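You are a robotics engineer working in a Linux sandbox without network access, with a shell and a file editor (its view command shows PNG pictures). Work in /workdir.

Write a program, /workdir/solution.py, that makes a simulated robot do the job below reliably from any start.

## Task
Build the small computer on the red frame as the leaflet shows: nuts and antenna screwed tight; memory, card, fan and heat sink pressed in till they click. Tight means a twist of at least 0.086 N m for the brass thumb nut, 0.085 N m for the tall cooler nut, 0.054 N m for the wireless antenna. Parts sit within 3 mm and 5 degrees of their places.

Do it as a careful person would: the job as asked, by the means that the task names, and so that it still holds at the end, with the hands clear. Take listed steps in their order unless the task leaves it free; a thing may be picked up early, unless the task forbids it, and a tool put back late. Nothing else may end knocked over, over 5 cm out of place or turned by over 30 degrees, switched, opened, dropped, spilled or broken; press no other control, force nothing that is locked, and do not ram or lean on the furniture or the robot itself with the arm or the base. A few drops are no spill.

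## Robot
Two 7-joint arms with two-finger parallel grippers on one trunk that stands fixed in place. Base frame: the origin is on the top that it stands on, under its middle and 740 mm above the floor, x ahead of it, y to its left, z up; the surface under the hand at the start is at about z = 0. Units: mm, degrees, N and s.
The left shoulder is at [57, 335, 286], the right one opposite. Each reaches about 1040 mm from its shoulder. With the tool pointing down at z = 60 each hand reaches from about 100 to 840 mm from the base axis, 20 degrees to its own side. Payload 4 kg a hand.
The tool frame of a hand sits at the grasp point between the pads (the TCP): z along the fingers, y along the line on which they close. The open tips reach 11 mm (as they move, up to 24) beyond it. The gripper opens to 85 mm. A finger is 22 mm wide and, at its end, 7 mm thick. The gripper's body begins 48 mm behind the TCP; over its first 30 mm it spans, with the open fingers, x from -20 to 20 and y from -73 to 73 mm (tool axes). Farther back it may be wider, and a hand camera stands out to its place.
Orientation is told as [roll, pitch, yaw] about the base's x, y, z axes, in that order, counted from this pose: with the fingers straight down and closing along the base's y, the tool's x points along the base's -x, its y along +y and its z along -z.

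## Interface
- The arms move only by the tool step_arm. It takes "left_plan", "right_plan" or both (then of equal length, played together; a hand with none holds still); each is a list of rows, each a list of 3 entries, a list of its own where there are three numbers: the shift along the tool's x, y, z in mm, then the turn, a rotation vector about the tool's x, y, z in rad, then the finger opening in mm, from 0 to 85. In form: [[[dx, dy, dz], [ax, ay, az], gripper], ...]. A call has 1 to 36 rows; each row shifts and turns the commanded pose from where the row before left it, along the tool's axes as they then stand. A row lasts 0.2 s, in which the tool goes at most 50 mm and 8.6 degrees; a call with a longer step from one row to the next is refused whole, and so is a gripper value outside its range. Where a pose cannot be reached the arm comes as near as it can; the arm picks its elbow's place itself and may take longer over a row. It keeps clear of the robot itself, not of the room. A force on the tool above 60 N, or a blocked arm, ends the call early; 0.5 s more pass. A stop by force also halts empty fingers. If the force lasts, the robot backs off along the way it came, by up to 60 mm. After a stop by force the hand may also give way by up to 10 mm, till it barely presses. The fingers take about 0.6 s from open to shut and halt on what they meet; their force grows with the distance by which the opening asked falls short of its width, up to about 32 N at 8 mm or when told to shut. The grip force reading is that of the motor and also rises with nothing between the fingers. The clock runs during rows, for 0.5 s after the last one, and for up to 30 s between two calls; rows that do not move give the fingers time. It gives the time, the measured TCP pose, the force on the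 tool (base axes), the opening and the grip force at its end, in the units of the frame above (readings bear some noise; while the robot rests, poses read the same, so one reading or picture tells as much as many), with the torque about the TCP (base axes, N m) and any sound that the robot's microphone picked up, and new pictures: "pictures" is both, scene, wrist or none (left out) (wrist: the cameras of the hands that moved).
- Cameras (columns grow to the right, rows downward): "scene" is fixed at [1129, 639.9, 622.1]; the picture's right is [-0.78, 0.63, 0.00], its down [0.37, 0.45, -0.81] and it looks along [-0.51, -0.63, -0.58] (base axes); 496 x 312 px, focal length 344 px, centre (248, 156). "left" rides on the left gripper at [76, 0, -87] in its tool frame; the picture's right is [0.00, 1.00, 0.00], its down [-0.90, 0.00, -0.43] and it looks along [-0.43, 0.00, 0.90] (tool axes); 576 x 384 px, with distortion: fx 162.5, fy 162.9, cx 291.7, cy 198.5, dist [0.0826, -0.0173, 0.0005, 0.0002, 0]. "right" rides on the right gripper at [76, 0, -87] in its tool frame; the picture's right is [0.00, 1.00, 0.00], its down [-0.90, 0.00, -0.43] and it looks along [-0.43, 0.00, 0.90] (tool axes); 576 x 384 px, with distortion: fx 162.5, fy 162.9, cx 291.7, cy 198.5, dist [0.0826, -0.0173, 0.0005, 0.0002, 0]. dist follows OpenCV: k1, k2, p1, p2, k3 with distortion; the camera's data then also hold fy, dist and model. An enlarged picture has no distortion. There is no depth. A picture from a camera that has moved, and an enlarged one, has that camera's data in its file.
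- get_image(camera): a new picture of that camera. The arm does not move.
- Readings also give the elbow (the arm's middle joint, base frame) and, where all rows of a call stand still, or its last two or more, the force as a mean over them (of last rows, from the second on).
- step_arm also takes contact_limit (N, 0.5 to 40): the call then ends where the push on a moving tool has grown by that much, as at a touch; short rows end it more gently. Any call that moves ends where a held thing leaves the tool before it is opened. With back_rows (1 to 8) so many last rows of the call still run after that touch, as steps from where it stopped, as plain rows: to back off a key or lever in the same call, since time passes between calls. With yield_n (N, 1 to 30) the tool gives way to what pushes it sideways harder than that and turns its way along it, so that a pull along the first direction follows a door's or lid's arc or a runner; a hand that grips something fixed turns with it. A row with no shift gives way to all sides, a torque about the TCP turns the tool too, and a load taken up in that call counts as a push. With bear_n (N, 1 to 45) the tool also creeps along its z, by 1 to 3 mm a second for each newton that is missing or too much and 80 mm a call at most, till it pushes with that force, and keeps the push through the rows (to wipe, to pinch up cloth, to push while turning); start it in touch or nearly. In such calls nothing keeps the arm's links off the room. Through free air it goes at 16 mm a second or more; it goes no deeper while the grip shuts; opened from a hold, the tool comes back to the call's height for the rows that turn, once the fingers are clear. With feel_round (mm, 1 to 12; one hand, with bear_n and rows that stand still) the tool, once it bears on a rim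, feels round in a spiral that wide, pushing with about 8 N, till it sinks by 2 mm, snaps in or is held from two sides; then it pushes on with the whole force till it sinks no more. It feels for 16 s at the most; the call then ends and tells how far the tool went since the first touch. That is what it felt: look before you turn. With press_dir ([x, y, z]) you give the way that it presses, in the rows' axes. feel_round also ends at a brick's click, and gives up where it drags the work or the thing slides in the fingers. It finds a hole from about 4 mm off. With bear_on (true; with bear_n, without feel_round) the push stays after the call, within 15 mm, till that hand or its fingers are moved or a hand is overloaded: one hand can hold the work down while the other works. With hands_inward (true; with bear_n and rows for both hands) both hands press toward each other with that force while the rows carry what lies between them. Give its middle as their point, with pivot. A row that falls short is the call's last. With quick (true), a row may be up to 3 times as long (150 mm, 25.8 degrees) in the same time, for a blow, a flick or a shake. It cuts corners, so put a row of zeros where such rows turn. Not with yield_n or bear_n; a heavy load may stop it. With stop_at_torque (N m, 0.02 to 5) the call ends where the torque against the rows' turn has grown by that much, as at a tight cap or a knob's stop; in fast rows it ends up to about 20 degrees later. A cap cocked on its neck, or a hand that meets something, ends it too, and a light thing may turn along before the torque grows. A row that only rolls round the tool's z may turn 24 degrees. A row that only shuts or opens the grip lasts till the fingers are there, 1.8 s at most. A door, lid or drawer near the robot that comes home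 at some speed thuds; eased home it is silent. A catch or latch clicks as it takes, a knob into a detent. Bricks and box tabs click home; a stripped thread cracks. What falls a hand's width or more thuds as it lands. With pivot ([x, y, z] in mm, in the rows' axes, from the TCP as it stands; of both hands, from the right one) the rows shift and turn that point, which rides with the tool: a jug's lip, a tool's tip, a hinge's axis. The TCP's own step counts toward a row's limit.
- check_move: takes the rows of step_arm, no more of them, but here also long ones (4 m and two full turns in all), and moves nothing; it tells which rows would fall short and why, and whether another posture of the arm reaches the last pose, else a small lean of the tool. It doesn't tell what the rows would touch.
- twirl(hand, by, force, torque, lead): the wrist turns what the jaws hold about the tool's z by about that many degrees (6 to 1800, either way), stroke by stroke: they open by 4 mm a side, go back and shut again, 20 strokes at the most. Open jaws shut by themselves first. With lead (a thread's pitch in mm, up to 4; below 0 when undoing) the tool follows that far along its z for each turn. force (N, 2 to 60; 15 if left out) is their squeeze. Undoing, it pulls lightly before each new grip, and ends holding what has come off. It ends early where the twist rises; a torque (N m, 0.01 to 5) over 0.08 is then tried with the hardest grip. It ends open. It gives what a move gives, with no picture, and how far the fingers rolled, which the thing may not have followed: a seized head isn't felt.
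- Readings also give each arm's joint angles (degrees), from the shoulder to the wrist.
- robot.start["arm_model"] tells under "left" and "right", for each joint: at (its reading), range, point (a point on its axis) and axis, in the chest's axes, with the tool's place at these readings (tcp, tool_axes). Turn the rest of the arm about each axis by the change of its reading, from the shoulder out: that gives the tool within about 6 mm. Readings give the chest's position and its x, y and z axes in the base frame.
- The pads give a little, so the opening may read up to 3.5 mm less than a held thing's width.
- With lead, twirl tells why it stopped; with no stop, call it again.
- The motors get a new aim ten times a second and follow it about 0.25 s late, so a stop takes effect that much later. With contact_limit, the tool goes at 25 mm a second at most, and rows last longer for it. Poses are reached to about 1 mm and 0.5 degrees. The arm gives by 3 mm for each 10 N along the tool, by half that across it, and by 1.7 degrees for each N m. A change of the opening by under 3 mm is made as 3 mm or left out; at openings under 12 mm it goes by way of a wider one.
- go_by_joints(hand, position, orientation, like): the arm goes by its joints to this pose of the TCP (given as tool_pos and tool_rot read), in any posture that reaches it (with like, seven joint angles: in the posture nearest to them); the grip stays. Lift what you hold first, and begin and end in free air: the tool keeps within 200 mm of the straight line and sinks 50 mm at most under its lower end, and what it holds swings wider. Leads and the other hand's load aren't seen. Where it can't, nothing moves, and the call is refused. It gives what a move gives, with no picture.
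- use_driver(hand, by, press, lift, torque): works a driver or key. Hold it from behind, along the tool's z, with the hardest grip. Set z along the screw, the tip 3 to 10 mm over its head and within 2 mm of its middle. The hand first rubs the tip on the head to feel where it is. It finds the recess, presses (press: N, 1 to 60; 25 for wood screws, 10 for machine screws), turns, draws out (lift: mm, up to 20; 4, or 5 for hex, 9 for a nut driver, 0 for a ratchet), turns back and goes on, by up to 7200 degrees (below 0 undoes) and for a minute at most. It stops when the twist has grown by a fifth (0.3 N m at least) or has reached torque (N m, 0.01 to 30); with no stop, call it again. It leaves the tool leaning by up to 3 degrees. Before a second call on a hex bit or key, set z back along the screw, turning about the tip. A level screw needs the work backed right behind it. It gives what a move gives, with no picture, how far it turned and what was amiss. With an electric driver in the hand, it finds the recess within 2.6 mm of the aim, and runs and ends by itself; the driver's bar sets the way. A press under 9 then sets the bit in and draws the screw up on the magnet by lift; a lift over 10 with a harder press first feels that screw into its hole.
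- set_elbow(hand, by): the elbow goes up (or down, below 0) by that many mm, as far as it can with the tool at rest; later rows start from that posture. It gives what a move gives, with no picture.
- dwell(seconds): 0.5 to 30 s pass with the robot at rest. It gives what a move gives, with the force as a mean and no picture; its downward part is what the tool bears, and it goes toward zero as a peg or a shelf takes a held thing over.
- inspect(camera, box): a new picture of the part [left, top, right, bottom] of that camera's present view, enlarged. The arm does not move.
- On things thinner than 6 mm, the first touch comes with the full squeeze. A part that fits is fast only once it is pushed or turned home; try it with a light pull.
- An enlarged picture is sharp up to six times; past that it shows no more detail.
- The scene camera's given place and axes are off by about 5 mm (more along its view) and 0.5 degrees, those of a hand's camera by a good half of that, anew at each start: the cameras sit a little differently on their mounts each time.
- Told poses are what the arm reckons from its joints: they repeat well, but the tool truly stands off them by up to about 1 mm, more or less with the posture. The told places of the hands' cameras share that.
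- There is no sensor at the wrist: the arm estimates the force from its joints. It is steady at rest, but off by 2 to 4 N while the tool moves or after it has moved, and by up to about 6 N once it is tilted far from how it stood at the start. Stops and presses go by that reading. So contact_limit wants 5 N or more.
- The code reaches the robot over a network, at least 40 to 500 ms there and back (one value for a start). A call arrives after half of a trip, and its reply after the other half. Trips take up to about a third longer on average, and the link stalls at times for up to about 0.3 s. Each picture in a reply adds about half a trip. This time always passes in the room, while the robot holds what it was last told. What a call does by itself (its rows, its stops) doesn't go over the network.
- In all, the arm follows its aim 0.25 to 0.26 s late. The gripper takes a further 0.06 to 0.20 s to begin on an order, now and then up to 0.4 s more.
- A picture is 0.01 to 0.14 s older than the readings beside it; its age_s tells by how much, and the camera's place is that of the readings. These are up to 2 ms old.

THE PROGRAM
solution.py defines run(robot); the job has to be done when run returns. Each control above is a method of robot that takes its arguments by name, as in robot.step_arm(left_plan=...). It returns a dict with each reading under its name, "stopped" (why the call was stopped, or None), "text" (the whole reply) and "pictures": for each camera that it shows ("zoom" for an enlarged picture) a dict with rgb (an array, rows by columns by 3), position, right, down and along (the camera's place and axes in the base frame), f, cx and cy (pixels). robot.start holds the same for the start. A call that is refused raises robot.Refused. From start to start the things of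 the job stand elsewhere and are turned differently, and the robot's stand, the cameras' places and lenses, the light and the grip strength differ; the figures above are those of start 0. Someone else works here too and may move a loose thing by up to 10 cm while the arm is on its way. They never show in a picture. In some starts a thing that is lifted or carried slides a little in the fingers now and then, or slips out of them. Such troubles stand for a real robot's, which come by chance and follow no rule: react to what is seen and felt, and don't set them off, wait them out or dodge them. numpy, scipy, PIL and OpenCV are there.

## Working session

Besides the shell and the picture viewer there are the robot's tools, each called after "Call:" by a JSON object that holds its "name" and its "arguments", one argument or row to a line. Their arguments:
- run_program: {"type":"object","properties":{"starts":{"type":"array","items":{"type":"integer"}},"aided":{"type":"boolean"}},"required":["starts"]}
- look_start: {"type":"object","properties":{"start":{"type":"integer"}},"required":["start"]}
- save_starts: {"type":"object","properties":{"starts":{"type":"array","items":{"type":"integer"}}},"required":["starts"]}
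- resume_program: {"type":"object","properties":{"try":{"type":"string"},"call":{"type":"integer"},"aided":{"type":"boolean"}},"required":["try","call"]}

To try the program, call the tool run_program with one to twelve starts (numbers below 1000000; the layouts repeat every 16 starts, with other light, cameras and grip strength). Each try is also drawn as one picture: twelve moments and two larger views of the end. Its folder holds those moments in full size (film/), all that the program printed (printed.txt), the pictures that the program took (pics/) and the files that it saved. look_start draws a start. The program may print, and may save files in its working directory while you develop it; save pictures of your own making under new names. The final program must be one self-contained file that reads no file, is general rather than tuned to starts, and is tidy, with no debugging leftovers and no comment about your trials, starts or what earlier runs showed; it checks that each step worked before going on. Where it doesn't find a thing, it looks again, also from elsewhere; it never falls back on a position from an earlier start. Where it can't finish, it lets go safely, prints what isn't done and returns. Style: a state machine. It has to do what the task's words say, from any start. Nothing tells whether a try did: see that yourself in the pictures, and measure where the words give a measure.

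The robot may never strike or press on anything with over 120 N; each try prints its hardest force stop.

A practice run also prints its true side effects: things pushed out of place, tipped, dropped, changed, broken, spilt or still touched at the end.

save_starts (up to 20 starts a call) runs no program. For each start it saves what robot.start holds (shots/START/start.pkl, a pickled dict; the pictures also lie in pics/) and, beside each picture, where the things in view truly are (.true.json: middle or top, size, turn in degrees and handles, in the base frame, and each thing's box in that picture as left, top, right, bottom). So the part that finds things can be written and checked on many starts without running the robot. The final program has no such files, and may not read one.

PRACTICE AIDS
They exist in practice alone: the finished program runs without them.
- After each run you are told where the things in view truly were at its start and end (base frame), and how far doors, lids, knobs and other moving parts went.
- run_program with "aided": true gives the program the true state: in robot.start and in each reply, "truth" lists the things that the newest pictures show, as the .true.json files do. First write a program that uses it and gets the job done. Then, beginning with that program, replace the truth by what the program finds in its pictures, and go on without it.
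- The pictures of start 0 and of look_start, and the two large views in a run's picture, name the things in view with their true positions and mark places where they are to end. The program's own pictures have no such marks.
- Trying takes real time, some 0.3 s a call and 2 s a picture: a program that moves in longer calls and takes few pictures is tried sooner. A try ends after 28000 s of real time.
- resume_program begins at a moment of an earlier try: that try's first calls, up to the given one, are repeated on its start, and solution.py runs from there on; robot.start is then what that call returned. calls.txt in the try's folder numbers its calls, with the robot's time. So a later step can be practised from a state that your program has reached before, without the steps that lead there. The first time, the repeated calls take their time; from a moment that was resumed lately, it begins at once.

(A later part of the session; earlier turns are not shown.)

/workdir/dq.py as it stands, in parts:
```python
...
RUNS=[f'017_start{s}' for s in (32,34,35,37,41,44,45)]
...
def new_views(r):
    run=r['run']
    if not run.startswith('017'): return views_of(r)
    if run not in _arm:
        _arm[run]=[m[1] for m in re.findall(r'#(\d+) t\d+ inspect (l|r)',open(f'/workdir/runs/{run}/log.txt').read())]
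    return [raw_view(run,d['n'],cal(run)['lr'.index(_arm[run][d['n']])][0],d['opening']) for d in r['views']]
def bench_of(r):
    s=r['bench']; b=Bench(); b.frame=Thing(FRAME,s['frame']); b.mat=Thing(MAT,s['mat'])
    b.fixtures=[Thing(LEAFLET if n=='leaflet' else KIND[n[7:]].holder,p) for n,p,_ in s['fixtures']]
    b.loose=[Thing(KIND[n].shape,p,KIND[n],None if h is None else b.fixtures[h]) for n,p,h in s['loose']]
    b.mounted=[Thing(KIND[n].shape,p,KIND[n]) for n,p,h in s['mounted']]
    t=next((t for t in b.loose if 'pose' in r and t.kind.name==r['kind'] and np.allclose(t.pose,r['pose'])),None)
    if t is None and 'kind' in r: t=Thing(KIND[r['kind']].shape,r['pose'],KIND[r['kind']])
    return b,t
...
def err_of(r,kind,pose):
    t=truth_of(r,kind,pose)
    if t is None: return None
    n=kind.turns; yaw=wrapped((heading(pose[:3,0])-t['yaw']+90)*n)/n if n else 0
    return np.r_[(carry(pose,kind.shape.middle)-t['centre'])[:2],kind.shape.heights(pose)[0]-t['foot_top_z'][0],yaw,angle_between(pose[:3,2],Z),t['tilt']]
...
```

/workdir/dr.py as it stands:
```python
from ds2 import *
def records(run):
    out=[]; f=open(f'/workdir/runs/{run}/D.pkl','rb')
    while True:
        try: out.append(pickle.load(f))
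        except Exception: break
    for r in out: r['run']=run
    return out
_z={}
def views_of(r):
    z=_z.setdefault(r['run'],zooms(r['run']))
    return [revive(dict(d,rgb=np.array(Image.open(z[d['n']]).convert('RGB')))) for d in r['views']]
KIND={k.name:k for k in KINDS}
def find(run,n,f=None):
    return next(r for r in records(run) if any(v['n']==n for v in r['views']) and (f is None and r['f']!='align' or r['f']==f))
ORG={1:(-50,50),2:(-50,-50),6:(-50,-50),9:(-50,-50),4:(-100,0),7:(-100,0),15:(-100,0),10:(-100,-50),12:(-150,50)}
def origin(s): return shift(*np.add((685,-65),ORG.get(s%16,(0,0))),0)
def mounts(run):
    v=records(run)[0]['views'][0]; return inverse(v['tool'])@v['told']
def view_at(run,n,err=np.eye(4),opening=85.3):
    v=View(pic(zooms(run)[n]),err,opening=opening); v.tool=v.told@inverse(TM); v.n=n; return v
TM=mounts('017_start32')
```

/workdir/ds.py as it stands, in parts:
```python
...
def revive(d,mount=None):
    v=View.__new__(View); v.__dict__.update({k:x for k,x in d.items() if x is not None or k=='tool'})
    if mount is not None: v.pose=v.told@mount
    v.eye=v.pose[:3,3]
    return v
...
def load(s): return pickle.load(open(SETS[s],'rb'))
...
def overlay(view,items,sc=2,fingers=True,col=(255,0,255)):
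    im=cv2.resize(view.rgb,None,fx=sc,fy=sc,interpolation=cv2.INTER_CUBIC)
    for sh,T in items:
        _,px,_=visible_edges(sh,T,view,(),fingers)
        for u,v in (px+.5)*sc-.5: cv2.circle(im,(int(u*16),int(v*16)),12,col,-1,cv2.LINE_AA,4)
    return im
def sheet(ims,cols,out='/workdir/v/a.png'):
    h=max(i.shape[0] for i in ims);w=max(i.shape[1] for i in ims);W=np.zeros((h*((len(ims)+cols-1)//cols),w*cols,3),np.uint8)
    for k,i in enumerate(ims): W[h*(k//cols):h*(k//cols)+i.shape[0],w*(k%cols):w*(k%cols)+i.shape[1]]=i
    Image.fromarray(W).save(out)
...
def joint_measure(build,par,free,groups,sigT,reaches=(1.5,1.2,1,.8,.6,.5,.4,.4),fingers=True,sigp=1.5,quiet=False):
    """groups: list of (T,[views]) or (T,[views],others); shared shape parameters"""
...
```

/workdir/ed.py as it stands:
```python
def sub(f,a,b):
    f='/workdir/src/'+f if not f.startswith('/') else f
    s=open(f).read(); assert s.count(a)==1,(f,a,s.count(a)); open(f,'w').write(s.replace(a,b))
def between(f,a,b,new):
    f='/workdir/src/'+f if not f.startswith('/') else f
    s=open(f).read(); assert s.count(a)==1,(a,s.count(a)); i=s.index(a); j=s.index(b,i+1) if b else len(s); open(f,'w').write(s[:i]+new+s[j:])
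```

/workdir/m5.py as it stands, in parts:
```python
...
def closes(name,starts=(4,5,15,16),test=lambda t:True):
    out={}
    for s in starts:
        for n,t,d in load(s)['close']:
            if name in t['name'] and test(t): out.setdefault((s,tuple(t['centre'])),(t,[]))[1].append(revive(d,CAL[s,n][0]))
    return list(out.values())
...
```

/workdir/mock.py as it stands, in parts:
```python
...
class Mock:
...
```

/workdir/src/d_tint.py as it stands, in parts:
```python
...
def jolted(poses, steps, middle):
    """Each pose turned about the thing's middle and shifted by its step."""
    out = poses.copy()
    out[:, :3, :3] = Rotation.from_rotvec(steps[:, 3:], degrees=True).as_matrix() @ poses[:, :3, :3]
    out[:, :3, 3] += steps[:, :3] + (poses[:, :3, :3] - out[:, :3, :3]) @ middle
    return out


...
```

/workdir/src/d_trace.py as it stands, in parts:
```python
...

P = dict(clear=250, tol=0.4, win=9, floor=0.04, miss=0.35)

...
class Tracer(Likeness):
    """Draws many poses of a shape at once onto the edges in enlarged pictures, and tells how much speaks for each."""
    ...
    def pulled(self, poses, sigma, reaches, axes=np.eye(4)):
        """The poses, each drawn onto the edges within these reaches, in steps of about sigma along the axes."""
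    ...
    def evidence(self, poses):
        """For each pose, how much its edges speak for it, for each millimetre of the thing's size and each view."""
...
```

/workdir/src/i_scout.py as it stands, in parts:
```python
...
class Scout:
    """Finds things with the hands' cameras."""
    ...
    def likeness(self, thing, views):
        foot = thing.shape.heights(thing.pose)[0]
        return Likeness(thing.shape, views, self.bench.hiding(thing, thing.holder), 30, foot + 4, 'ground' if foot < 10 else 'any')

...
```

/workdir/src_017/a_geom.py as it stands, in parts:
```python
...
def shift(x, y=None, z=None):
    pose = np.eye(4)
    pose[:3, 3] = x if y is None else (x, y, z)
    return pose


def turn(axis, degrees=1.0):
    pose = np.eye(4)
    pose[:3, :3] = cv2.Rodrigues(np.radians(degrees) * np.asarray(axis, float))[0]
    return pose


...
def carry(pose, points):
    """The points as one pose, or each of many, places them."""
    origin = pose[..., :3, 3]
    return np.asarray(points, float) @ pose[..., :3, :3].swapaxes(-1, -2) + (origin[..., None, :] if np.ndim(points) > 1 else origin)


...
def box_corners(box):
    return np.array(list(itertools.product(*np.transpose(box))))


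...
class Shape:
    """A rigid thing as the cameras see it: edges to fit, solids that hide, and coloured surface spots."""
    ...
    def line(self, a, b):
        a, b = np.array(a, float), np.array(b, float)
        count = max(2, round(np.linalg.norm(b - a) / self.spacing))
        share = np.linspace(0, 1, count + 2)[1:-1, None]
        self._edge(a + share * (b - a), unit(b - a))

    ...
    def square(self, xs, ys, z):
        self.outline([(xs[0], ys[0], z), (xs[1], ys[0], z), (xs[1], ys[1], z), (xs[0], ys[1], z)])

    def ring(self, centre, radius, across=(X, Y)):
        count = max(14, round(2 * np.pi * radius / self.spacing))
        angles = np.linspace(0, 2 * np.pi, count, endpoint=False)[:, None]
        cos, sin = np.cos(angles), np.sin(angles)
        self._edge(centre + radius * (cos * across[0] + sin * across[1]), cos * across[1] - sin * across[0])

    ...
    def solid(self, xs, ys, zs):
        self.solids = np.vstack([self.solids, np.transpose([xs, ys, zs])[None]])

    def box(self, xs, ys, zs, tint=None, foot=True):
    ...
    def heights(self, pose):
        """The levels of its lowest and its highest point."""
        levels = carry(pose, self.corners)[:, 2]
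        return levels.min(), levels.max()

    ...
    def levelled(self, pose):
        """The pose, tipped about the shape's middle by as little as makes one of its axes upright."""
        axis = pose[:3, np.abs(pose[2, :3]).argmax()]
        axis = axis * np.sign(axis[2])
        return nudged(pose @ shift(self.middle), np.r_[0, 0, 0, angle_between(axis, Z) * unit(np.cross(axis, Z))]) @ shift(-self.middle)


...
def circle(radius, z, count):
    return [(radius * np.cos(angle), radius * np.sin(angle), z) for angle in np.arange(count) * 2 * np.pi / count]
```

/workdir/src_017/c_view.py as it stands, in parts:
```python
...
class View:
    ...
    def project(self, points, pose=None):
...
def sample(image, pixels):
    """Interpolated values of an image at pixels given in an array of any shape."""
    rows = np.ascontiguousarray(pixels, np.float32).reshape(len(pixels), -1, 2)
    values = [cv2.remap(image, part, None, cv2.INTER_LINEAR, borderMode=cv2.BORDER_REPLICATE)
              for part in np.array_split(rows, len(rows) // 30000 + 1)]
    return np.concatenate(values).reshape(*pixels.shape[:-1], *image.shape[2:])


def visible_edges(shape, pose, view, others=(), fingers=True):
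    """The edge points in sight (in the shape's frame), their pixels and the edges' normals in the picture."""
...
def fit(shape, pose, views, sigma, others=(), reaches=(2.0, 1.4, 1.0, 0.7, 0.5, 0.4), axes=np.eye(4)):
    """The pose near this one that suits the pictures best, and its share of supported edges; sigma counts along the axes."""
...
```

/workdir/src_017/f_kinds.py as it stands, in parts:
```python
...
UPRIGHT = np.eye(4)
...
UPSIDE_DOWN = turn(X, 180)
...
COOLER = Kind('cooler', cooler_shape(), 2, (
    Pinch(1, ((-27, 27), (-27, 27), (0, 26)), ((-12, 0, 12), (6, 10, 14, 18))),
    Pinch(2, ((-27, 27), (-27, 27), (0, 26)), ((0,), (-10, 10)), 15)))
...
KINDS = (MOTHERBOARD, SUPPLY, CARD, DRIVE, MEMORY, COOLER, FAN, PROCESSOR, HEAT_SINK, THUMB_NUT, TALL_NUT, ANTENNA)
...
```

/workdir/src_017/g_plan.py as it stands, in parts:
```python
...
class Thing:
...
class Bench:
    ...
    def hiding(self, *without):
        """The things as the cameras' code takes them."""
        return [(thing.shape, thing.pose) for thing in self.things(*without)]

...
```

```bash
cd /workdir && export OMP_NUM_THREADS=1 && cat >> src/d_trace.py <<'E'

    def worth(self, poses):
        """What the edges and the colours together say for each pose."""
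        return self.evidence(poses) + P['colour'] * np.log(self(poses, 1.0, stride=2) / 0.6)


def settle(tracer, starts, near):
    """The pose that the pictures bear out best, from among these starts and what lies round them; and its worth."""
    shape, chance = tracer.shape, np.random.default_rng(0)
    spin = np.degrees(1 / shape.radius)
    sigma = np.array([1, 1, 1, spin, spin, spin])

    def round_about(poses, count, size):
        poses = poses[np.arange(count) % len(poses)]
        return jolted(poses, chance.normal(size=(count, 6)) * size * chance.uniform(0.1, 1, (count, 1)) * (chance.random((count, 6)) < 0.7), shape.middle)

    trials = round_about(starts, 5000, (7, 7, 4, 25, 25, 8))
    trials = np.concatenate([round_about(near[None], 50, 3 * sigma), trials[np.argsort(-tracer(trials, 2.5, stride=3))[:200]]])
    best = trials[:0]
    for size in (7, 4, 0):
        trials = np.concatenate([best, tracer.pulled(trials, 2 * sigma, (4, 2.8, 2, 1.4, 1, 0.6))])
        worths = tracer.worth(trials)
        best = trials[np.argsort(-worths)]
        corners = carry(best, box_corners(shape.bounds))
        kept = [0]
        for k in range(1, len(best)):
            if len(kept) < 10 and np.abs(corners[kept] - corners[k]).max((1, 2)).min() > 2.5:
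                kept.append(k)
        best = best[kept]
        trials = round_about(best[[0, 0, 0, 1, 1, *range(len(best))]], 150, size * sigma * (1, 1, 1, 1.5, 1.5, 1))
    return best[0], worths.max()
E
sed -i 's/miss=0.35)/miss=0.35, colour=0.6)/' src/d_trace.py
python3 - <<'E'
from ed import *
between('i_scout.py',"    def likeness(self, thing, views):","    def check_neighbours",'''    def tracer(self, thing, views):
        foot = thing.shape.heights(thing.pose)[0]
        return Tracer(thing.shape, views, thing.middle, self.bench.hiding(thing, thing.holder), 30, foot + 4, 'ground' if foot < 10 else 'any')

    def match(self, thing, views, flips=True):
        """Brings a thing's pose up to date, if the views show it close to where it was; tells whether they do."""
        shape, tracer = thing.shape, self.tracer(thing, views)
        ways = [turn(Z, yaw) @ over for over in (UPRIGHT, UPSIDE_DOWN) for yaw in range(0, 360 // (thing.kind.turns or 360), 90)]
        starts = [thing.pose @ shift(shape.middle) @ way @ shift(-shape.middle) for way in ways[:None if flips else 1]]
        starts += [shape.levelled(pose) for pose in starts]
        if shape.radius < 25:
            starts += [shift(thing.middle) @ turn(Z, yaw) @ stance @ shift(-shape.middle) for yaw in range(0, 360, 20) for stance in thing.kind.stances]
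        pose, worth = settle(tracer, np.array(starts), thing.pose)
        self.worth = worth, tracer.evidence(pose[None])[0], tracer(pose[None], 0.7)[0]
        if worth < -1:
            return False
        others, spin = self.bench.hiding(thing), np.degrees(1 / shape.radius)
        pose = fit(shape, pose, views, (1, 1, 1, spin, spin, spin), others, (0.8, 0.6, 0.5))[0]
        thing.pose, thing.examined = pose, True
        return True

''')
E
cat > t29.py <<'E'
from dq import *
from m5 import closes
# match on all recorded close looks: python3 t29.py kind... ; results in v/m_<kind>.pkl
rng=np.random.default_rng(1); m=Mock(0)
def cases(kind,old=True):
    for run in RUNS+sorted(os.path.basename(os.path.dirname(f)) for f in glob.glob('/workdir/runs/0[12][0-9]*/D.pkl') if '017_' not in f):
        for r in records(run):
            if r['f']=='match' and r['kind']==kind.name:
                b,t=bench_of(r); yield f"{run.split('start')[1]}:{r['views'][0]['n']}",r,b,t,new_views(r),r['k']
    for k,(t,vs) in enumerate(closes(NAMES[kind],test=lambda t:t['tilt']<2) if old else ()):
        T=shift(*t['centre'][:2],t['foot_top_z'][0])@turn(Z,t['yaw']-90)
        T=jolted(T[None],rng.normal(size=(1,6))*(2,2,1.5,*(np.degrees(1.5/kind.shape.radius),)*3),kind.shape.middle)[0]
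        yield f'c{k}',dict(truth=[t]),Bench(),Thing(kind.shape,T,kind),vs[:2],{}
if __name__=='__main__':
  for kind in [k for k in KINDS if any(a in k.name for a in sys.argv[1:])]:
    out=[]; print(kind.name)
    for name,r,b,t,vs,k in cases(kind):
        sc=Scout(m,None,b); e0=err_of(r,kind,t.pose); t0=time.process_time(); ok=sc.match(t,vs,**k); e=err_of(r,kind,t.pose)
        bad=e is None or np.hypot(*e[:2])>2.2 or abs(e[2])>2.5 or abs(e[4]-e[5])>3 or (abs(e[3])>2.5 and e[5]<45)
        if e is None: e=e0=np.full(6,99.)
        print(' %-7s%s w %5.2f e %5.2f L %.2f | %5.1f %5.1f z%+.1f yaw%+.1f tilt %.1f/%.0f | was %.0f %.1fs %s'%(name,' ' if ok else 'N',*sc.worth,*e,np.hypot(*e0[:2]),time.process_time()-t0,'<<<'*int(bad)),flush=True)
        out.append((name,t.pose,[{k:x for k,x in v.__dict__.items() if k not in('smooth','hsv','edges')} for v in vs],b.hiding(t) and None,bad,sc.worth))
    pickle.dump(out,open(f'/workdir/v/m_{kind.name.split()[-1] if "nut" not in kind.name else kind.name.split()[0]}.pkl','wb'))
E
(python3 t29.py thumb sink proc cooler fan antenna > v/o1.txt 2>&1 &  python3 t29.py mother supply card drive memory > v/o2.txt 2>&1; wait); cat v/o1.txt
```

```text
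cooler
 35:90    w  0.64 e  0.50 L 0.74 |   0.2  -0.2 z-1.6 yaw-0.0 tilt 0.9/0 | was 0 1.0s 
 35:93    w -0.52 e -0.01 L 0.25 | -91.2   8.2 z-13.7 yaw+5.9 tilt 166.5/0 | was 94 0.9s <<<
 35:97    w  0.82 e  0.67 L 0.75 |  -0.1  -0.8 z-0.9 yaw+0.2 tilt 0.4/0 | was 0 0.8s 
 35:103   w  0.55 e  0.41 L 0.74 |   0.0  -0.7 z-1.1 yaw-0.0 tilt 0.2/0 | was 3 0.8s 
 41:63    w  0.55 e  0.40 L 0.75 |  -0.1   0.5 z-0.8 yaw-0.2 tilt 0.2/0 | was 1 0.9s 
 41:71    w  0.05 e -0.10 L 0.74 |   1.6 -13.5 z-28.6 yaw+26.2 tilt 102.5/43 | was 17 0.8s <<<
 41:74    w  0.12 e  0.02 L 0.70 |   0.4 -20.5 z+0.5 yaw-4.3 tilt 163.8/43 | was 15 0.8s <<<
 41:82    w  0.12 e  0.01 L 0.70 |   8.9   2.7 z-44.6 yaw-22.4 tilt 91.9/0 | was 9 0.8s <<<
 41:85    w  0.68 e  0.50 L 0.79 |  -0.0   0.2 z-1.4 yaw-0.4 tilt 1.0/0 | was 3 0.8s 
 41:92    w  0.45 e  0.28 L 0.78 |   0.2   0.2 z-1.6 yaw-0.1 tilt 1.1/0 | was 1 0.8s 
Traceback (most recent call last):
  File "/workdir/t29.py", line 17, in <module>
    for name,r,b,t,vs,k in cases(kind):
                           ~~~~~^^^^^^
  File "/workdir/t29.py", line 8, in cases
    if r['f']=='match' and r['kind']==kind.name:
       ~^^^^^
KeyError: 'f'
```

```bash
cd /workdir && export OMP_NUM_THREADS=1 && sed -i "s/if '017_' not in f)/if int(f.split('\/')[3][:3])>17)/" t29.py && cat > t30.py <<'E'
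from t29 import *
def build(p):
    s=Shape(1.5); a,b=p['a'],p['b']
    s.solid((-26.9,26.9),(-26.9,26.9),(p['zr'],26)); s.square((-a,a),(-a,a),26); s.square((-a,a),(-a,a),p['zr']); s.square((-p['i'],p['i']),(-p['i'],p['i']),26)
    s.box((-b,b),(-p['by'],p['by']),(p['zb'],p['zr']))
    for side in(-1,1):
        s.box(sorted((p['x0']*side,p['x1']*side)),(-p['w'],p['w']),(0,p['ze']),foot=False); s.ring(np.array([p['hx']*side,0,p['ze']]),p['hr'])
    for y in np.linspace(-p['fy'],p['fy'],int(p['n'])):
        for d in(-1,1): s.line((-22,y+d*p['ft'],p['zr']+.01),(22,y+d*p['ft'],p['zr']+.01))
    return s
groups=[]
for name,r,b,t,vs,k in cases(COOLER):
    if name in('35:90','35:97','41:63','41:85','35:103') or name[0]=='c':
        sc=Scout(m,None,b); sc.match(t,vs,**k); groups.append((t.pose,vs)); print(name,sc.worth)
pickle.dump([(T,[{k:x for k,x in v.__dict__.items() if k not in('smooth','hsv','edges')} for v in vs]) for T,vs in groups],open('v/g_cooler.pkl','wb'))
# rectified top view
ims=[]
for T,vs in groups[:4]:
  for v in vs[:1]:
    g=np.stack(np.broadcast_arrays(*np.ogrid[-30:30:.15,-30:30:.15],22.),-1); ims.append(sample(v.rgb,v.project(carry(T,g))))
for T,v in((groups[1][0],groups[1][1][0]),(groups[1][0],groups[1][1][1]),(groups[0][0],groups[0][1][1]),(groups[2][0],groups[2][1][0])):
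    px=v.project(carry(T,box_corners(COOLER.shape.bounds))); c=(px.min(0)+px.max(0))/2; h=np.ptp(px,axis=0).max()*.5; S=400
    ims.append(cv2.warpAffine(overlay(v,[(COOLER.shape,T)],2),np.array([[S/4/h,0,S/2-c[0]*S/2/h],[0,S/4/h,S/2-c[1]*S/2/h]]),(S,S),flags=cv2.INTER_CUBIC))
sheet(ims,4)
E
python3 t30.py; cat v/o2.txt | head -30
```

```text
35:90 (np.float64(0.6430352429868222), np.float64(0.5024374707605221), np.float64(0.7380418485356205))
35:97 (np.float64(0.8154884769125191), np.float64(0.6739194490079193), np.float64(0.7482276104995621))
35:103 (np.float64(0.5521410070188106), np.float64(0.4123114910233571), np.float64(0.7382691224842297))
41:63 (np.float64(0.5472284673631909), np.float64(0.39734700536453804), np.float64(0.7454560553377692))
41:85 (np.float64(0.6759927112475362), np.float64(0.4956265089379353), np.float64(0.7935098583480645))
c0 (np.float64(0.8539424164261346), np.float64(0.649529723664802), np.float64(0.834531551334631))
c1 (np.float64(0.818482008989181), np.float64(0.6201026538054758), np.float64(0.8229970422241996))
c2 (np.float64(0.7983142756570976), np.float64(0.5973287317317346), np.float64(0.8198412675161252))
c3 (np.float64(0.8440366343670056), np.float64(0.6447080640461036), np.float64(0.8265231625137782))
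motherboard
 32:40    w  1.00 e  0.83 L 0.76 |  -0.1   0.8 z-0.9 yaw-0.0 tilt 0.1/0 | was 1 5.4s 
 32:46    w  0.96 e  0.78 L 0.78 |  -1.0   1.1 z-1.0 yaw+0.0 tilt 0.1/0 | was 2 1.9s 
 34:50    w  1.07 e  0.91 L 0.74 |   0.0   0.4 z-2.6 yaw-0.1 tilt 0.2/0 | was 1 1.3s <<<
 34:56    w  0.88 e  0.73 L 0.75 |  -0.2  -0.5 z-3.0 yaw+0.1 tilt 0.3/0 | was 1 1.3s <<<
 35:40    w  1.12 e  0.95 L 0.76 |   0.2  -0.2 z-0.9 yaw-0.2 tilt 0.1/0 | was 1 1.1s 
 35:46    w  1.03 e  0.84 L 0.79 |  -0.2  -0.0 z-0.9 yaw-0.2 tilt 0.1/0 | was 1 1.2s 
 37:40    w  0.98 e  0.83 L 0.74 |  -0.8  -0.0 z-1.8 yaw-0.0 tilt 0.4/0 | was 1 1.0s 
 37:46    w  0.95 e  0.76 L 0.78 |  -0.7   0.3 z-0.8 yaw-0.0 tilt 0.1/0 | was 1 1.3s 
 41:40    w  0.78 e  0.65 L 0.73 |  -0.0   0.6 z-1.3 yaw-0.1 tilt 0.3/0 | was 1 1.9s 
 41:46    w  0.88 e  0.72 L 0.78 |  -0.3   0.5 z-0.3 yaw-0.1 tilt 0.2/0 | was 0 1.1s 
 44:102   w  1.00 e  0.82 L 0.79 |  -0.3  -1.5 z-1.3 yaw-0.2 tilt 0.3/0 | was 2 1.0s 
 44:108   w  1.10 e  0.90 L 0.81 |  -0.7  -1.5 z-1.3 yaw-0.3 tilt 0.2/0 | was 1 1.3s 
 45:44    w  1.01 e  0.82 L 0.78 |  -2.1  -1.2 z-0.8 yaw+0.4 tilt 0.3/0 | was 2 1.0s <<<
 45:51    w  0.96 e  0.77 L 0.79 |  -1.6  -0.9 z-1.0 yaw+0.4 tilt 0.4/0 | was 2 1.1s 
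Traceback (most recent call last):
  File "/workdir/t29.py", line 17, in <module>
    for name,r,b,t,vs,k in cases(kind):
                           ~~~~~^^^^^^
  File "/workdir/t29.py", line 8, in cases
    if r['f']=='match' and r['kind']==kind.name:
       ~^^^^^
KeyError: 'f'
```

View /workdir/v/a.png

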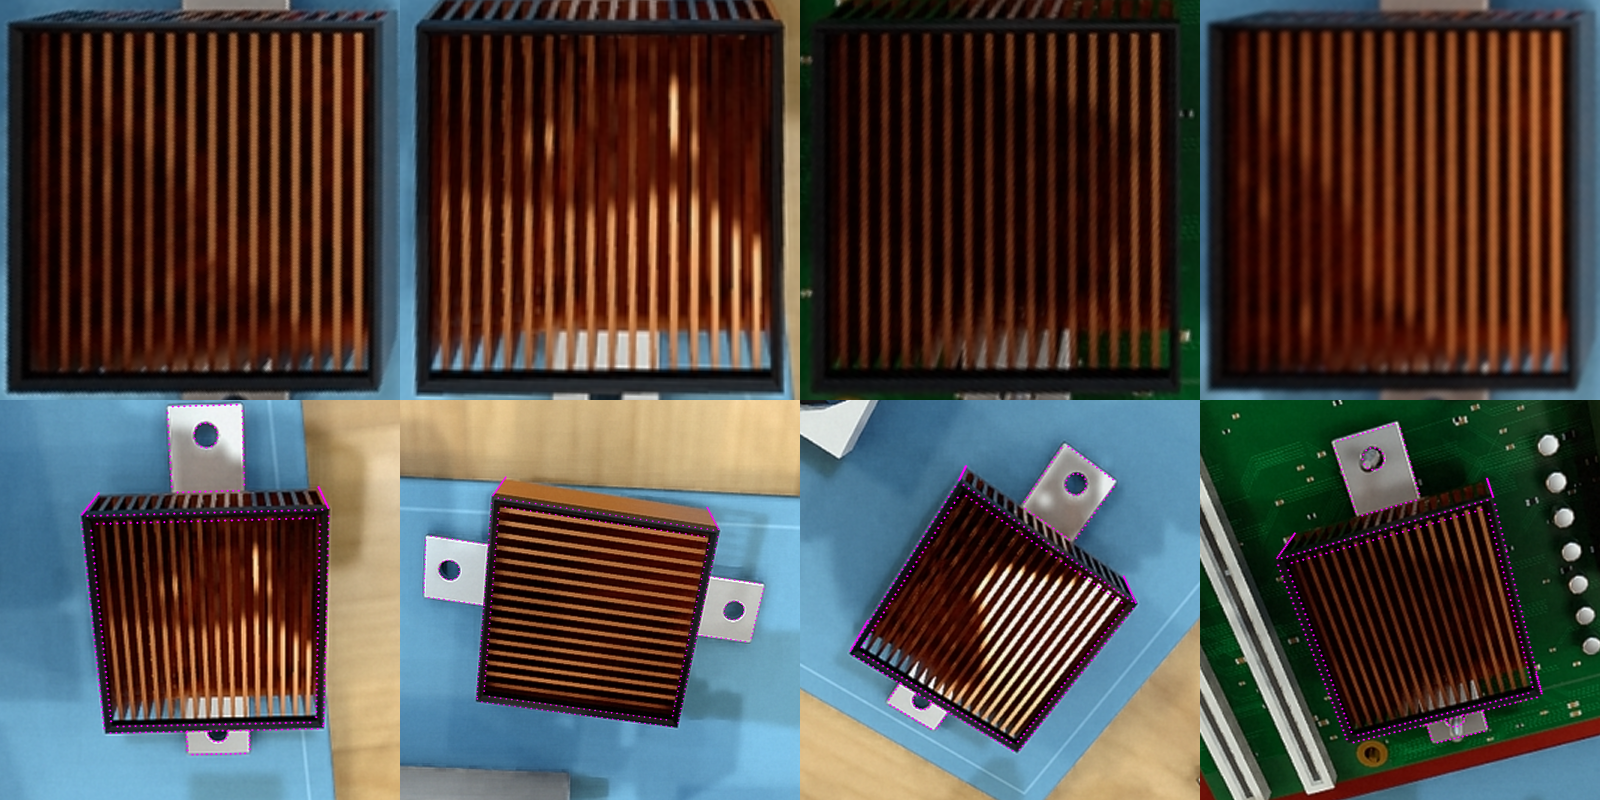

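```bash
cd /workdir && export OMP_NUM_THREADS=1 && (python3 t29.py supply card drive memory > v/o2.txt 2>&1 &) ; cat > t31.py <<'E'
from dq import *
def build(p):
    s=Shape(1.5); a,b=p['a'],p['b']
    s.solid((-26.9,26.9),(-26.9,26.9),(p['zr'],26)); s.square((-a,a),(-a,a),26); s.square((-p['i'],p['i']),(-p['i'],p['i']),26)
    s.box((-b,b),(-p['by'],p['by']),(p['zb'],p['zr']))
    for side in(-1,1):
        s.box(sorted((20*side,p['x1']*side)),(-p['w'],p['w']),(0,p['ze']),foot=False); s.ring(np.array([p['hx']*side,0,p['ze']]),p['hr'])
    for y in np.linspace(-p['fy'],p['fy'],16):
        for d in(-1,1): s.line((-20,y+d*p['ft'],p['zf']),(20,y+d*p['ft'],p['zf']))
    s.solids[0,1,2]=22
    return s
groups=[(T,[revive(d) for d in vs]) for T,vs in pickle.load(open('v/g_cooler.pkl','rb'))]
for zb in(3,6):
    p=dict(a=26.9,b=26.9,by=26.9,i=25.1,zr=21.5,zb=zb,x1=46.7,w=8.8,ze=3,hx=40,hr=2.8,fy=23.5,ft=.55,zf=22.01)
    p,Ts=joint_measure(build,p,['a','b','by','i','zr','zb','x1','w','ze','hr','fy','ft'],groups,(1,1,1,1,1,1))
E
python3 t31.py;  python3 t29.py thumb sink proc fan antenna tall > v/o1.txt 2>&1; cat v/o1.txt
```

```text
support 0.89 {'a': 26.94, 'b': 26.94, 'by': 26.96, 'i': 24.91, 'zr': 21.81, 'zb': 3.88, 'x1': 46.75, 'w': 8.77, 'ze': 2.64, 'hr': 2.82, 'fy': 23.37, 'ft': 0.62}
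support 0.89 {'a': 26.94, 'b': 26.94, 'by': 26.96, 'i': 24.91, 'zr': 21.81, 'zb': 3.88, 'x1': 46.76, 'w': 8.77, 'ze': 2.65, 'hr': 2.82, 'fy': 23.37, 'ft': 0.62}
fan
 35:105   w  1.38 e  1.15 L 0.88 |   0.1  -0.5 z-0.9 yaw-0.7 tilt 0.3/0 | was 1 1.1s 
 35:111   w  1.09 e  0.87 L 0.85 |  -0.3   0.0 z-0.7 yaw-0.1 tilt 0.4/0 | was 1 0.9s 
 c0       w  1.34 e  1.11 L 0.89 |  -0.5   0.9 z+0.8 yaw+0.3 tilt 0.2/0 | was 2 0.9s 
 c1       w  1.37 e  1.15 L 0.88 |   0.3  -0.1 z+1.2 yaw-0.0 tilt 0.7/0 | was 2 0.7s 
processor
 35:69    w  0.90 e  0.74 L 0.79 |  -0.0  -0.7 z-1.1 yaw+0.0 tilt 1.2/0 | was 1 1.1s 
 35:74    w  0.68 e  0.47 L 0.84 |   0.7  -0.4 z-0.1 yaw-0.5 tilt 28.4/29 | was 12 1.1s 
 35:77    w  0.75 e  0.54 L 0.86 |  -0.2  -0.9 z-0.6 yaw-0.3 tilt 29.1/29 | was 1 0.8s 
 35:82    w  0.97 e  0.78 L 0.85 |  -0.5  -0.2 z-1.7 yaw-0.8 tilt 1.7/0 | was 1 0.9s 
 35:88    w  0.66 e  0.47 L 0.82 |   0.1   0.1 z-0.7 yaw-0.3 tilt 0.5/0 | was 1 0.8s 
 41:48    w  0.85 e  0.66 L 0.84 |  -0.3  -0.0 z-0.7 yaw+0.3 tilt 0.4/0 | was 1 0.7s 
 41:55    w  0.64 e  0.46 L 0.81 |   0.5   0.8 z-0.2 yaw+0.1 tilt 1.0/0 | was 2 0.7s 
 41:61    w  0.64 e  0.48 L 0.80 |  -0.6   0.8 z-0.9 yaw+0.1 tilt 0.9/0 | was 1 0.8s 
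 c0       w  0.84 e  0.64 L 0.87 |  -0.6  -0.7 z-1.0 yaw-0.0 tilt 0.5/0 | was 2 0.7s 
 c1       w  0.96 e  0.75 L 0.87 |  -0.6  -0.4 z+0.0 yaw-0.1 tilt 1.6/0 | was 2 0.7s 
 c2       w  0.88 e  0.69 L 0.86 |  -0.5  -0.4 z+0.1 yaw-0.0 tilt 0.4/0 | was 7 0.8s 
 c3       w  0.93 e  0.75 L 0.85 |   0.1  -0.2 z+0.7 yaw+0.1 tilt 0.3/0 | was 5 0.8s 
heat sink
 35:48    w  1.18 e  1.04 L 0.75 |   0.1  -0.5 z-1.3 yaw+0.5 tilt 28.5/29 | was 0 1.2s 
 35:54    w  1.33 e  1.14 L 0.84 |  -0.1  -0.7 z-1.3 yaw-0.1 tilt 0.2/0 | was 3 0.8s 
 35:60    w  0.98 e  0.91 L 0.68 |  -0.1  -0.7 z-0.2 yaw-0.3 tilt 0.6/0 | was 1 0.9s 
 35:63    w  0.94 e  0.87 L 0.70 |  -0.0  -0.9 z-1.1 yaw-0.5 tilt 1.0/0 | was 5 0.9s 
 44:40    w  1.13 e  1.10 L 0.63 |  -0.2  -1.6 z-1.1 yaw+0.2 tilt 0.4/0 | was 2 0.7s 
 c0       w  1.40 e  1.22 L 0.82 |  -0.8   0.8 z+0.3 yaw+0.0 tilt 0.3/0 | was 3 0.8s 
 c1       w  1.35 e  1.14 L 0.85 |  -1.4   1.3 z+1.9 yaw-0.1 tilt 0.3/0 | was 2 0.7s 
 c2       w  1.32 e  1.11 L 0.85 |   0.6   0.1 z-1.1 yaw-0.0 tilt 1.5/0 | was 2 0.7s 
 c3       w  1.28 e  1.06 L 0.85 |   0.3   0.3 z+1.7 yaw+0.4 tilt 0.4/0 | was 3 0.7s 
brass thumb nut
 32:48    w -0.92 e -0.33 L 0.22 |   4.7 -83.9 z-14.7 yaw+0.0 tilt 61.7/0 | was 83 1.8s <<<
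 32:52    w  0.99 e  0.79 L 0.84 |   0.5   0.0 z-0.3 yaw+0.0 tilt 0.4/0 | was 1 0.8s 
 32:58    w  0.88 e  0.73 L 0.78 |  -0.3   0.6 z-0.8 yaw+0.0 tilt 0.8/0 | was 1 0.8s 
 32:61    w  1.00 e  0.80 L 0.84 |   0.0   0.4 z+0.2 yaw+0.0 tilt 1.4/0 | was 1 0.7s 
 32:67    w  0.85 e  0.68 L 0.80 |   0.7   0.3 z-0.0 yaw+0.0 tilt 0.9/0 | was 1 0.7s 
 34:48    w -0.35 e -0.10 L 0.39 |  26.4 -430.8 z+1.7 yaw+0.0 tilt 96.7/90 | was 437 0.8s <<<
 45:40    w  0.47 e  0.49 L 0.59 |  -0.3  -0.0 z+3.4 yaw+0.0 tilt 89.2/90 | was 3 0.7s <<<
 45:42    w  0.40 e  0.37 L 0.62 |  -0.5  -0.3 z+6.6 yaw+0.0 tilt 91.7/90 | was 1 0.7s <<<
 45:53    w  0.05 e  0.16 L 0.53 |  -4.4  -0.2 z+1.9 yaw+0.0 tilt 89.9/90 | was 1 0.7s <<<
 45:58    w  0.43 e  0.43 L 0.63 |  -0.1   0.2 z+2.5 yaw+0.0 tilt 90.4/90 | was 2 0.8s <<<
 45:61    w  0.45 e  0.47 L 0.63 |   0.1   0.2 z+2.8 yaw+0.0 tilt 90.4/90 | was 2 0.9s <<<
 45:64    w  0.43 e  0.44 L 0.64 |  -0.1   0.2 z+2.8 yaw+0.0 tilt 90.4/90 | was 2 0.9s <<<
 45:67    w  0.38 e  0.40 L 0.62 |  -0.1   0.1 z+2.2 yaw+0.0 tilt 90.4/90 | was 3 0.7s 
 45:70    w  0.46 e  0.48 L 0.62 |   0.0   0.1 z+2.7 yaw+0.0 tilt 90.5/90 | was 3 0.8s <<<
 c0       w  1.01 e  0.81 L 0.86 |  -0.8  -0.5 z-0.8 yaw+0.0 tilt 1.4/0 | was 1 0.8s 
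 c1       w  1.01 e  0.82 L 0.85 |  -0.5  -0.5 z-1.2 yaw+0.0 tilt 1.5/0 | was 2 0.8s 
 c2       w  1.11 e  0.89 L 0.86 |  -0.6  -0.5 z+0.5 yaw+0.0 tilt 0.9/0 | was 2 0.8s 
 c3       w  1.06 e  0.85 L 0.85 |  -0.1  -0.1 z-0.2 yaw+0.0 tilt 0.8/0 | was 1 0.7s 
 c4       w  1.02 e  0.82 L 0.85 |   0.1  -0.2 z-0.0 yaw+0.0 tilt 1.1/0 | was 2 0.7s 
 c5       w  1.06 e  0.85 L 0.84 |  -0.0  -0.6 z+0.6 yaw+0.0 tilt 1.5/0 | was 2 0.8s 
tall cooler nut
 41:94    w  0.65 e  0.42 L 0.86 |   0.0   0.8 z-0.8 yaw+0.0 tilt 0.3/0 | was 0 1.3s 
 41:108   w  0.68 e  0.45 L 0.88 |  -0.6   0.0 z-0.9 yaw+0.0 tilt 0.3/0 | was 3 0.8s 
 c0       w  0.70 e  0.46 L 0.88 |  -0.9   0.3 z-1.0 yaw+0.0 tilt 0.3/0 | was 0 0.8s 
 c1       w  0.65 e  0.41 L 0.88 |  -1.0   0.2 z-0.8 yaw+0.0 tilt 0.3/0 | was 1 0.7s 
 c2       w  0.67 e  0.43 L 0.88 |  -0.6  -0.2 z+0.7 yaw+0.0 tilt 0.4/0 | was 4 0.8s 
 c3       w  0.64 e  0.40 L 0.87 |  -0.9  -0.0 z+0.2 yaw+0.0 tilt 0.1/0 | was 0 0.8s 
 c4       w  0.62 e  0.39 L 0.87 |  -0.7   0.1 z+0.1 yaw+0.0 tilt 0.1/0 | was 4 0.7s 
 c5       w  0.65 e  0.43 L 0.87 |  -0.4  -0.0 z-0.2 yaw+0.0 tilt 0.3/0 | was 3 0.7s 
 c6       w  0.65 e  0.41 L 0.88 |  -0.0  -0.0 z-0.0 yaw+0.0 tilt 0.4/0 | was 1 0.8s 
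 c7       w  0.67 e  0.44 L 0.87 |  -0.0  -0.1 z-0.2 yaw+0.0 tilt 0.2/0 | was 2 0.7s 
antenna
 34:110   w  0.63 e  0.45 L 0.81 |  -0.7   0.2 z-0.4 yaw+0.0 tilt 0.2/0 | was 1 1.4s 
 34:123   w -0.30 e -0.16 L 0.49 |  50.9  57.4 z+44.3 yaw+0.0 tilt 13.2/81 | was 64 1.1s <<<
 37:57    w  0.66 e  0.46 L 0.85 |   0.4   0.2 z-0.3 yaw+0.0 tilt 0.2/0 | was 1 0.8s 
 37:65    w  0.52 e  0.34 L 0.81 |  -0.7  -0.1 z-0.4 yaw+0.0 tilt 0.1/0 | was 1 1.0s 
 c0       w  0.59 e  0.39 L 0.85 |  -0.6  -0.0 z-1.8 yaw+0.0 tilt 0.1/0 | was 1 0.8s 
 c1       w  0.62 e  0.44 L 0.83 |  -1.1  -0.8 z-1.2 yaw+0.0 tilt 0.0/0 | was 2 0.7s 
 c2       w  0.65 e  0.47 L 0.82 |  -0.3  -0.5 z-0.1 yaw+0.0 tilt 0.1/0 | was 2 0.7s 
 c3       w  0.68 e  0.48 L 0.85 |   0.1  -0.4 z+0.5 yaw+0.0 tilt 0.1/0 | was 1 0.8s 
```

```bash
cd /workdir && export OMP_NUM_THREADS=1 && cat v/o2.txt; cat > t32.py <<'E'
from dq import *
# overlays of match results: python3 t32.py S kind:case,case ...
S=int(sys.argv[1]); ims=[]
for a in sys.argv[2:]:
    key,names=a.split('=') ; kind=next(k for k in KINDS if key==(k.name.split()[-1] if 'nut' not in k.name else k.name.split()[0]))
    for name,T,vs,_,bad,w in pickle.load(open(f'v/m_{key}.pkl','rb')):
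        if name in names.split(','):
            for v in map(revive,vs):
                px=v.project(carry(T,box_corners(kind.shape.bounds))); c=(px.min(0)+px.max(0))/2; h=np.ptp(px,axis=0).max()*.55
                im=cv2.warpAffine(v.rgb,np.array([[S/2/h,0,S/2-c[0]*S/2/h],[0,S/2/h,S/2-c[1]*S/2/h]]),(S,S),flags=cv2.INTER_CUBIC)
                for u in (visible_edges(kind.shape,T,v)[1]-c)*S/2/h+S/2: cv2.circle(im,tuple(int(x*16) for x in u),13,(255,0,255),-1,cv2.LINE_AA,4)
                cv2.putText(im,name,(2,12),0,.45,(255,255,0),1); ims.append(im)
sheet(ims,1750//S)
E
python3 t32.py 290 thumb=45:40,45:42,45:53,45:58,45:67,32:52
```

```text
power supply
 37:77    w  0.77 e  0.55 L 0.87 |   0.6   0.1 z-0.2 yaw+0.1 tilt 0.2/0 | was 1 1.0s 
 37:83    w  0.70 e  0.49 L 0.85 |   0.7  -0.2 z+0.3 yaw+0.2 tilt 4.4/5 | was 1 0.8s 
 37:86    w  0.67 e  0.46 L 0.85 |   1.0  -0.3 z+0.3 yaw+0.2 tilt 4.5/5 | was 1 0.8s 
 37:92    w  0.57 e  0.37 L 0.83 |   1.1   0.5 z-0.8 yaw+0.1 tilt 0.8/0 | was 2 0.7s 
 44:76    w  0.93 e  0.69 L 0.88 |   0.2  -0.1 z-0.3 yaw-0.1 tilt 0.0/0 | was 0 0.8s 
 44:82    w  0.63 e  0.43 L 0.84 |   0.6  -0.4 z-0.2 yaw-0.3 tilt 4.5/5 | was 1 0.7s 
 44:85    w  0.70 e  0.48 L 0.85 |   0.5  -0.2 z+0.3 yaw-0.2 tilt 4.3/5 | was 1 0.8s 
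 44:91    w  0.66 e  0.45 L 0.83 |   0.1   0.2 z-0.2 yaw-0.3 tilt 4.3/5 | was 1 0.8s 
 44:94    w  0.65 e  0.44 L 0.84 |   0.4   0.1 z+0.1 yaw-0.4 tilt 4.4/5 | was 0 0.7s 
 44:100   w  0.08 e  0.19 L 0.49 |  -1.6   0.5 z-3.2 yaw-0.4 tilt 2.4/0 | was 1 0.8s <<<
 c0       w  0.71 e  0.51 L 0.83 |  -0.8  -0.6 z-1.3 yaw-0.0 tilt 0.2/0 | was 2 0.8s 
 c1       w  0.79 e  0.59 L 0.82 |  -0.9  -0.0 z-1.2 yaw-0.1 tilt 0.2/0 | was 2 0.7s 
 c2       w  0.82 e  0.61 L 0.83 |  -0.5  -0.3 z-0.4 yaw-0.0 tilt 179.7/0 | was 2 0.7s <<<
 c3       w  0.76 e  0.56 L 0.83 |  -0.1   0.0 z-0.7 yaw+0.1 tilt 0.1/0 | was 2 0.8s 
graphics card
 34:40    w  0.41 e  0.51 L 0.50 |  -0.5   0.1 z-1.8 yaw+172.7 tilt 91.5/90 | was 1 1.5s 
 34:42    w  0.05 e  0.08 L 0.56 | 203.1 342.9 z-31.2 yaw-2.7 tilt 4.3/90 | was 403 1.2s <<<
 34:44    w -0.48 e -0.23 L 0.40 |  20.9 120.4 z-0.2 yaw+87.5 tilt 4.9/90 | was 116 0.9s <<<
 34:102   w  0.19 e  0.13 L 0.65 | 158.9 143.2 z-3.7 yaw-3.3 tilt 177.1/90 | was 209 0.8s <<<
 34:104   w  0.22 e  0.14 L 0.65 | 154.1 144.6 z+2.8 yaw-3.6 tilt 178.5/90 | was 213 0.8s <<<
 34:107   w -0.06 e  0.02 L 0.52 | 162.3 142.8 z+10.1 yaw-3.5 tilt 18.4/90 | was 216 0.9s <<<
 37:48    w  0.50 e  0.46 L 0.63 |  -0.1  -0.2 z+0.4 yaw+0.2 tilt 5.3/6 | was 0 0.9s 
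 37:55    w  0.64 e  0.53 L 0.72 |  -0.4  -0.2 z-0.9 yaw-0.5 tilt 0.3/0 | was 2 0.8s 
 41:96    w  0.64 e  0.50 L 0.74 |  -0.6   0.9 z-1.8 yaw-0.0 tilt 0.4/0 | was 0 0.8s 
 44:110   w  0.83 e  0.63 L 0.85 |  -0.5  -1.7 z-0.5 yaw+171.6 tilt 96.1/96 | was 3 0.9s 
 c0       w  0.82 e  0.65 L 0.79 |  -0.1  -0.1 z+1.1 yaw-0.4 tilt 0.1/0 | was 7 0.9s 
drive
 34:46    w -0.11 e -0.08 L 0.55 |   6.1  17.9 z-9.0 yaw-8.4 tilt 18.8/0 | was 17 1.0s <<<
 34:112   w  0.43 e  0.31 L 0.70 |  -0.3   0.4 z-1.7 yaw-0.1 tilt 0.5/0 | was 6 0.7s 
 37:59    w  0.39 e  0.27 L 0.71 |   2.5  -1.1 z-1.4 yaw+0.7 tilt 2.7/0 | was 3 0.7s <<<
 37:68    w  0.43 e  0.30 L 0.72 |   0.5  -0.2 z-0.8 yaw+0.3 tilt 0.2/0 | was 1 0.7s 
 37:75    w  0.34 e  0.23 L 0.71 |   0.4  -0.4 z+0.2 yaw-0.0 tilt 0.8/0 | was 1 0.7s 
 41:110   w  0.43 e  0.32 L 0.69 |  -0.6  -0.2 z-1.3 yaw+0.4 tilt 0.2/0 | was 2 0.7s 
 44:42    w  0.48 e  0.34 L 0.72 |  -0.4   0.1 z-0.8 yaw+0.0 tilt 0.0/0 | was 1 0.7s 
 44:44    w  0.42 e  0.29 L 0.72 |   1.4   1.0 z-2.4 yaw-0.6 tilt 2.7/0 | was 4 0.8s 
 44:50    w  0.38 e  0.25 L 0.71 |  -0.3  -0.5 z-0.8 yaw+0.1 tilt 0.3/0 | was 1 0.7s 
 44:52    w  0.42 e  0.31 L 0.69 |  -0.4  -0.1 z-1.1 yaw-0.3 tilt 0.0/0 | was 1 0.7s 
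 44:58    w  0.41 e  0.28 L 0.72 |  -0.4   1.0 z+0.2 yaw+0.2 tilt 18.2/18 | was 6 0.7s 
 44:61    w  0.41 e  0.28 L 0.72 |  -0.7   0.7 z-0.4 yaw+0.1 tilt 17.8/18 | was 3 0.7s 
 44:67    w  0.38 e  0.24 L 0.72 |  -0.9   0.1 z+0.5 yaw-0.0 tilt 17.5/17 | was 8 0.7s 
 44:70    w  0.37 e  0.22 L 0.75 |  -0.8  -0.6 z-0.3 yaw-0.6 tilt 17.2/17 | was 2 0.7s 
 45:55    w  0.38 e  0.28 L 0.69 |   1.6   0.9 z-2.5 yaw-0.4 tilt 2.8/0 | was 4 0.8s 
 c0       w  0.51 e  0.37 L 0.73 |  -0.9  -0.2 z-1.0 yaw-0.3 tilt 0.3/0 | was 5 0.7s 
 c1       w  0.45 e  0.32 L 0.71 |  -1.2  -0.2 z-1.7 yaw-0.1 tilt 0.3/0 | was 3 0.7s 
 c2       w  0.50 e  0.36 L 0.73 |  -0.8  -0.5 z-0.5 yaw-0.0 tilt 0.1/0 | was 2 0.7s 
 c3       w  0.47 e  0.33 L 0.73 |  -1.3  -0.2 z-0.8 yaw-0.3 tilt 0.3/0 | was 2 0.7s 
 c4       w  0.50 e  0.36 L 0.72 |  -0.3  -0.2 z+0.0 yaw-0.3 tilt 0.2/0 | was 3 0.7s 
 c5       w  0.47 e  0.33 L 0.72 |  -0.7  -0.5 z-0.6 yaw-0.3 tilt 0.7/0 | was 1 0.7s 
 c6       w  0.51 e  0.38 L 0.73 |  -0.1  -0.4 z+0.0 yaw-0.2 tilt 0.1/0 | was 2 0.7s 
 c7       w  0.46 e  0.31 L 0.73 |  -1.4  -0.7 z-0.7 yaw-0.1 tilt 1.8/0 | was 2 0.7s 
memory module
 34:58    w  0.39 e  0.30 L 0.69 |  -0.4   0.3 z-0.2 yaw+0.4 tilt 1.9/0 | was 5 0.9s 
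 34:64    w  0.44 e  0.30 L 0.76 |  -0.6   0.8 z+0.6 yaw+0.4 tilt 1.7/0 | was 3 0.7s 
 34:70    w  0.44 e  0.31 L 0.74 |   0.0  -0.4 z-2.5 yaw+0.1 tilt 2.6/2 | was 0 0.7s 
 37:94    w  0.47 e  0.32 L 0.77 |   0.9  -0.1 z+0.5 yaw+0.1 tilt 0.3/0 | was 2 0.7s 
 c0       w  0.38 e  0.25 L 0.72 |  -0.6   0.1 z-3.1 yaw-0.3 tilt 1.5/0 | was 1 0.8s <<<
 c1       w  0.32 e  0.26 L 0.66 |  -0.5   0.2 z-2.3 yaw-0.1 tilt 0.7/0 | was 2 0.7s 
 c2       w  0.40 e  0.26 L 0.74 |  -0.1   0.3 z-2.7 yaw-0.3 tilt 1.2/0 | was 2 0.7s <<<
 c3       w  0.34 e  0.25 L 0.69 |  -0.1   0.2 z-0.2 yaw-0.1 tilt 0.9/0 | was 0 0.7s 
 c4       w  0.41 e  0.24 L 0.77 |  -0.0  -0.3 z-2.6 yaw-0.5 tilt 2.2/0 | was 1 0.7s <<<
 c5       w  0.34 e  0.24 L 0.68 |  -0.4  -0.1 z-1.7 yaw-0.3 tilt 1.4/0 | was 4 0.7s 
 c6       w  0.39 e  0.24 L 0.74 |   0.2   0.3 z+1.0 yaw+0.2 tilt 2.3/0 | was 0 0.7s 
 c7       w  0.34 e  0.25 L 0.67 |   0.3   0.5 z-1.4 yaw-0.2 tilt 1.7/0 | was 4 0.7s Traceback (most recent call last):
  File "/workdir/t32.py", line 5, in <module>
    key,names=a.split('=') ; kind=next(k for k in KINDS if key==(k.name.split()[-1] if 'nut' not in k.name else k.name.split()[0]))
                                  ~~~~^^^^^^^^^^^^^^^^^^^^^^^^^^^^^^^^^^^^^^^^^^^^^^^^^^^^^^^^^^^^^^^^^^^^^^^^^^^^^^^^^^^^^^^^^^^^^
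StopIteration
```

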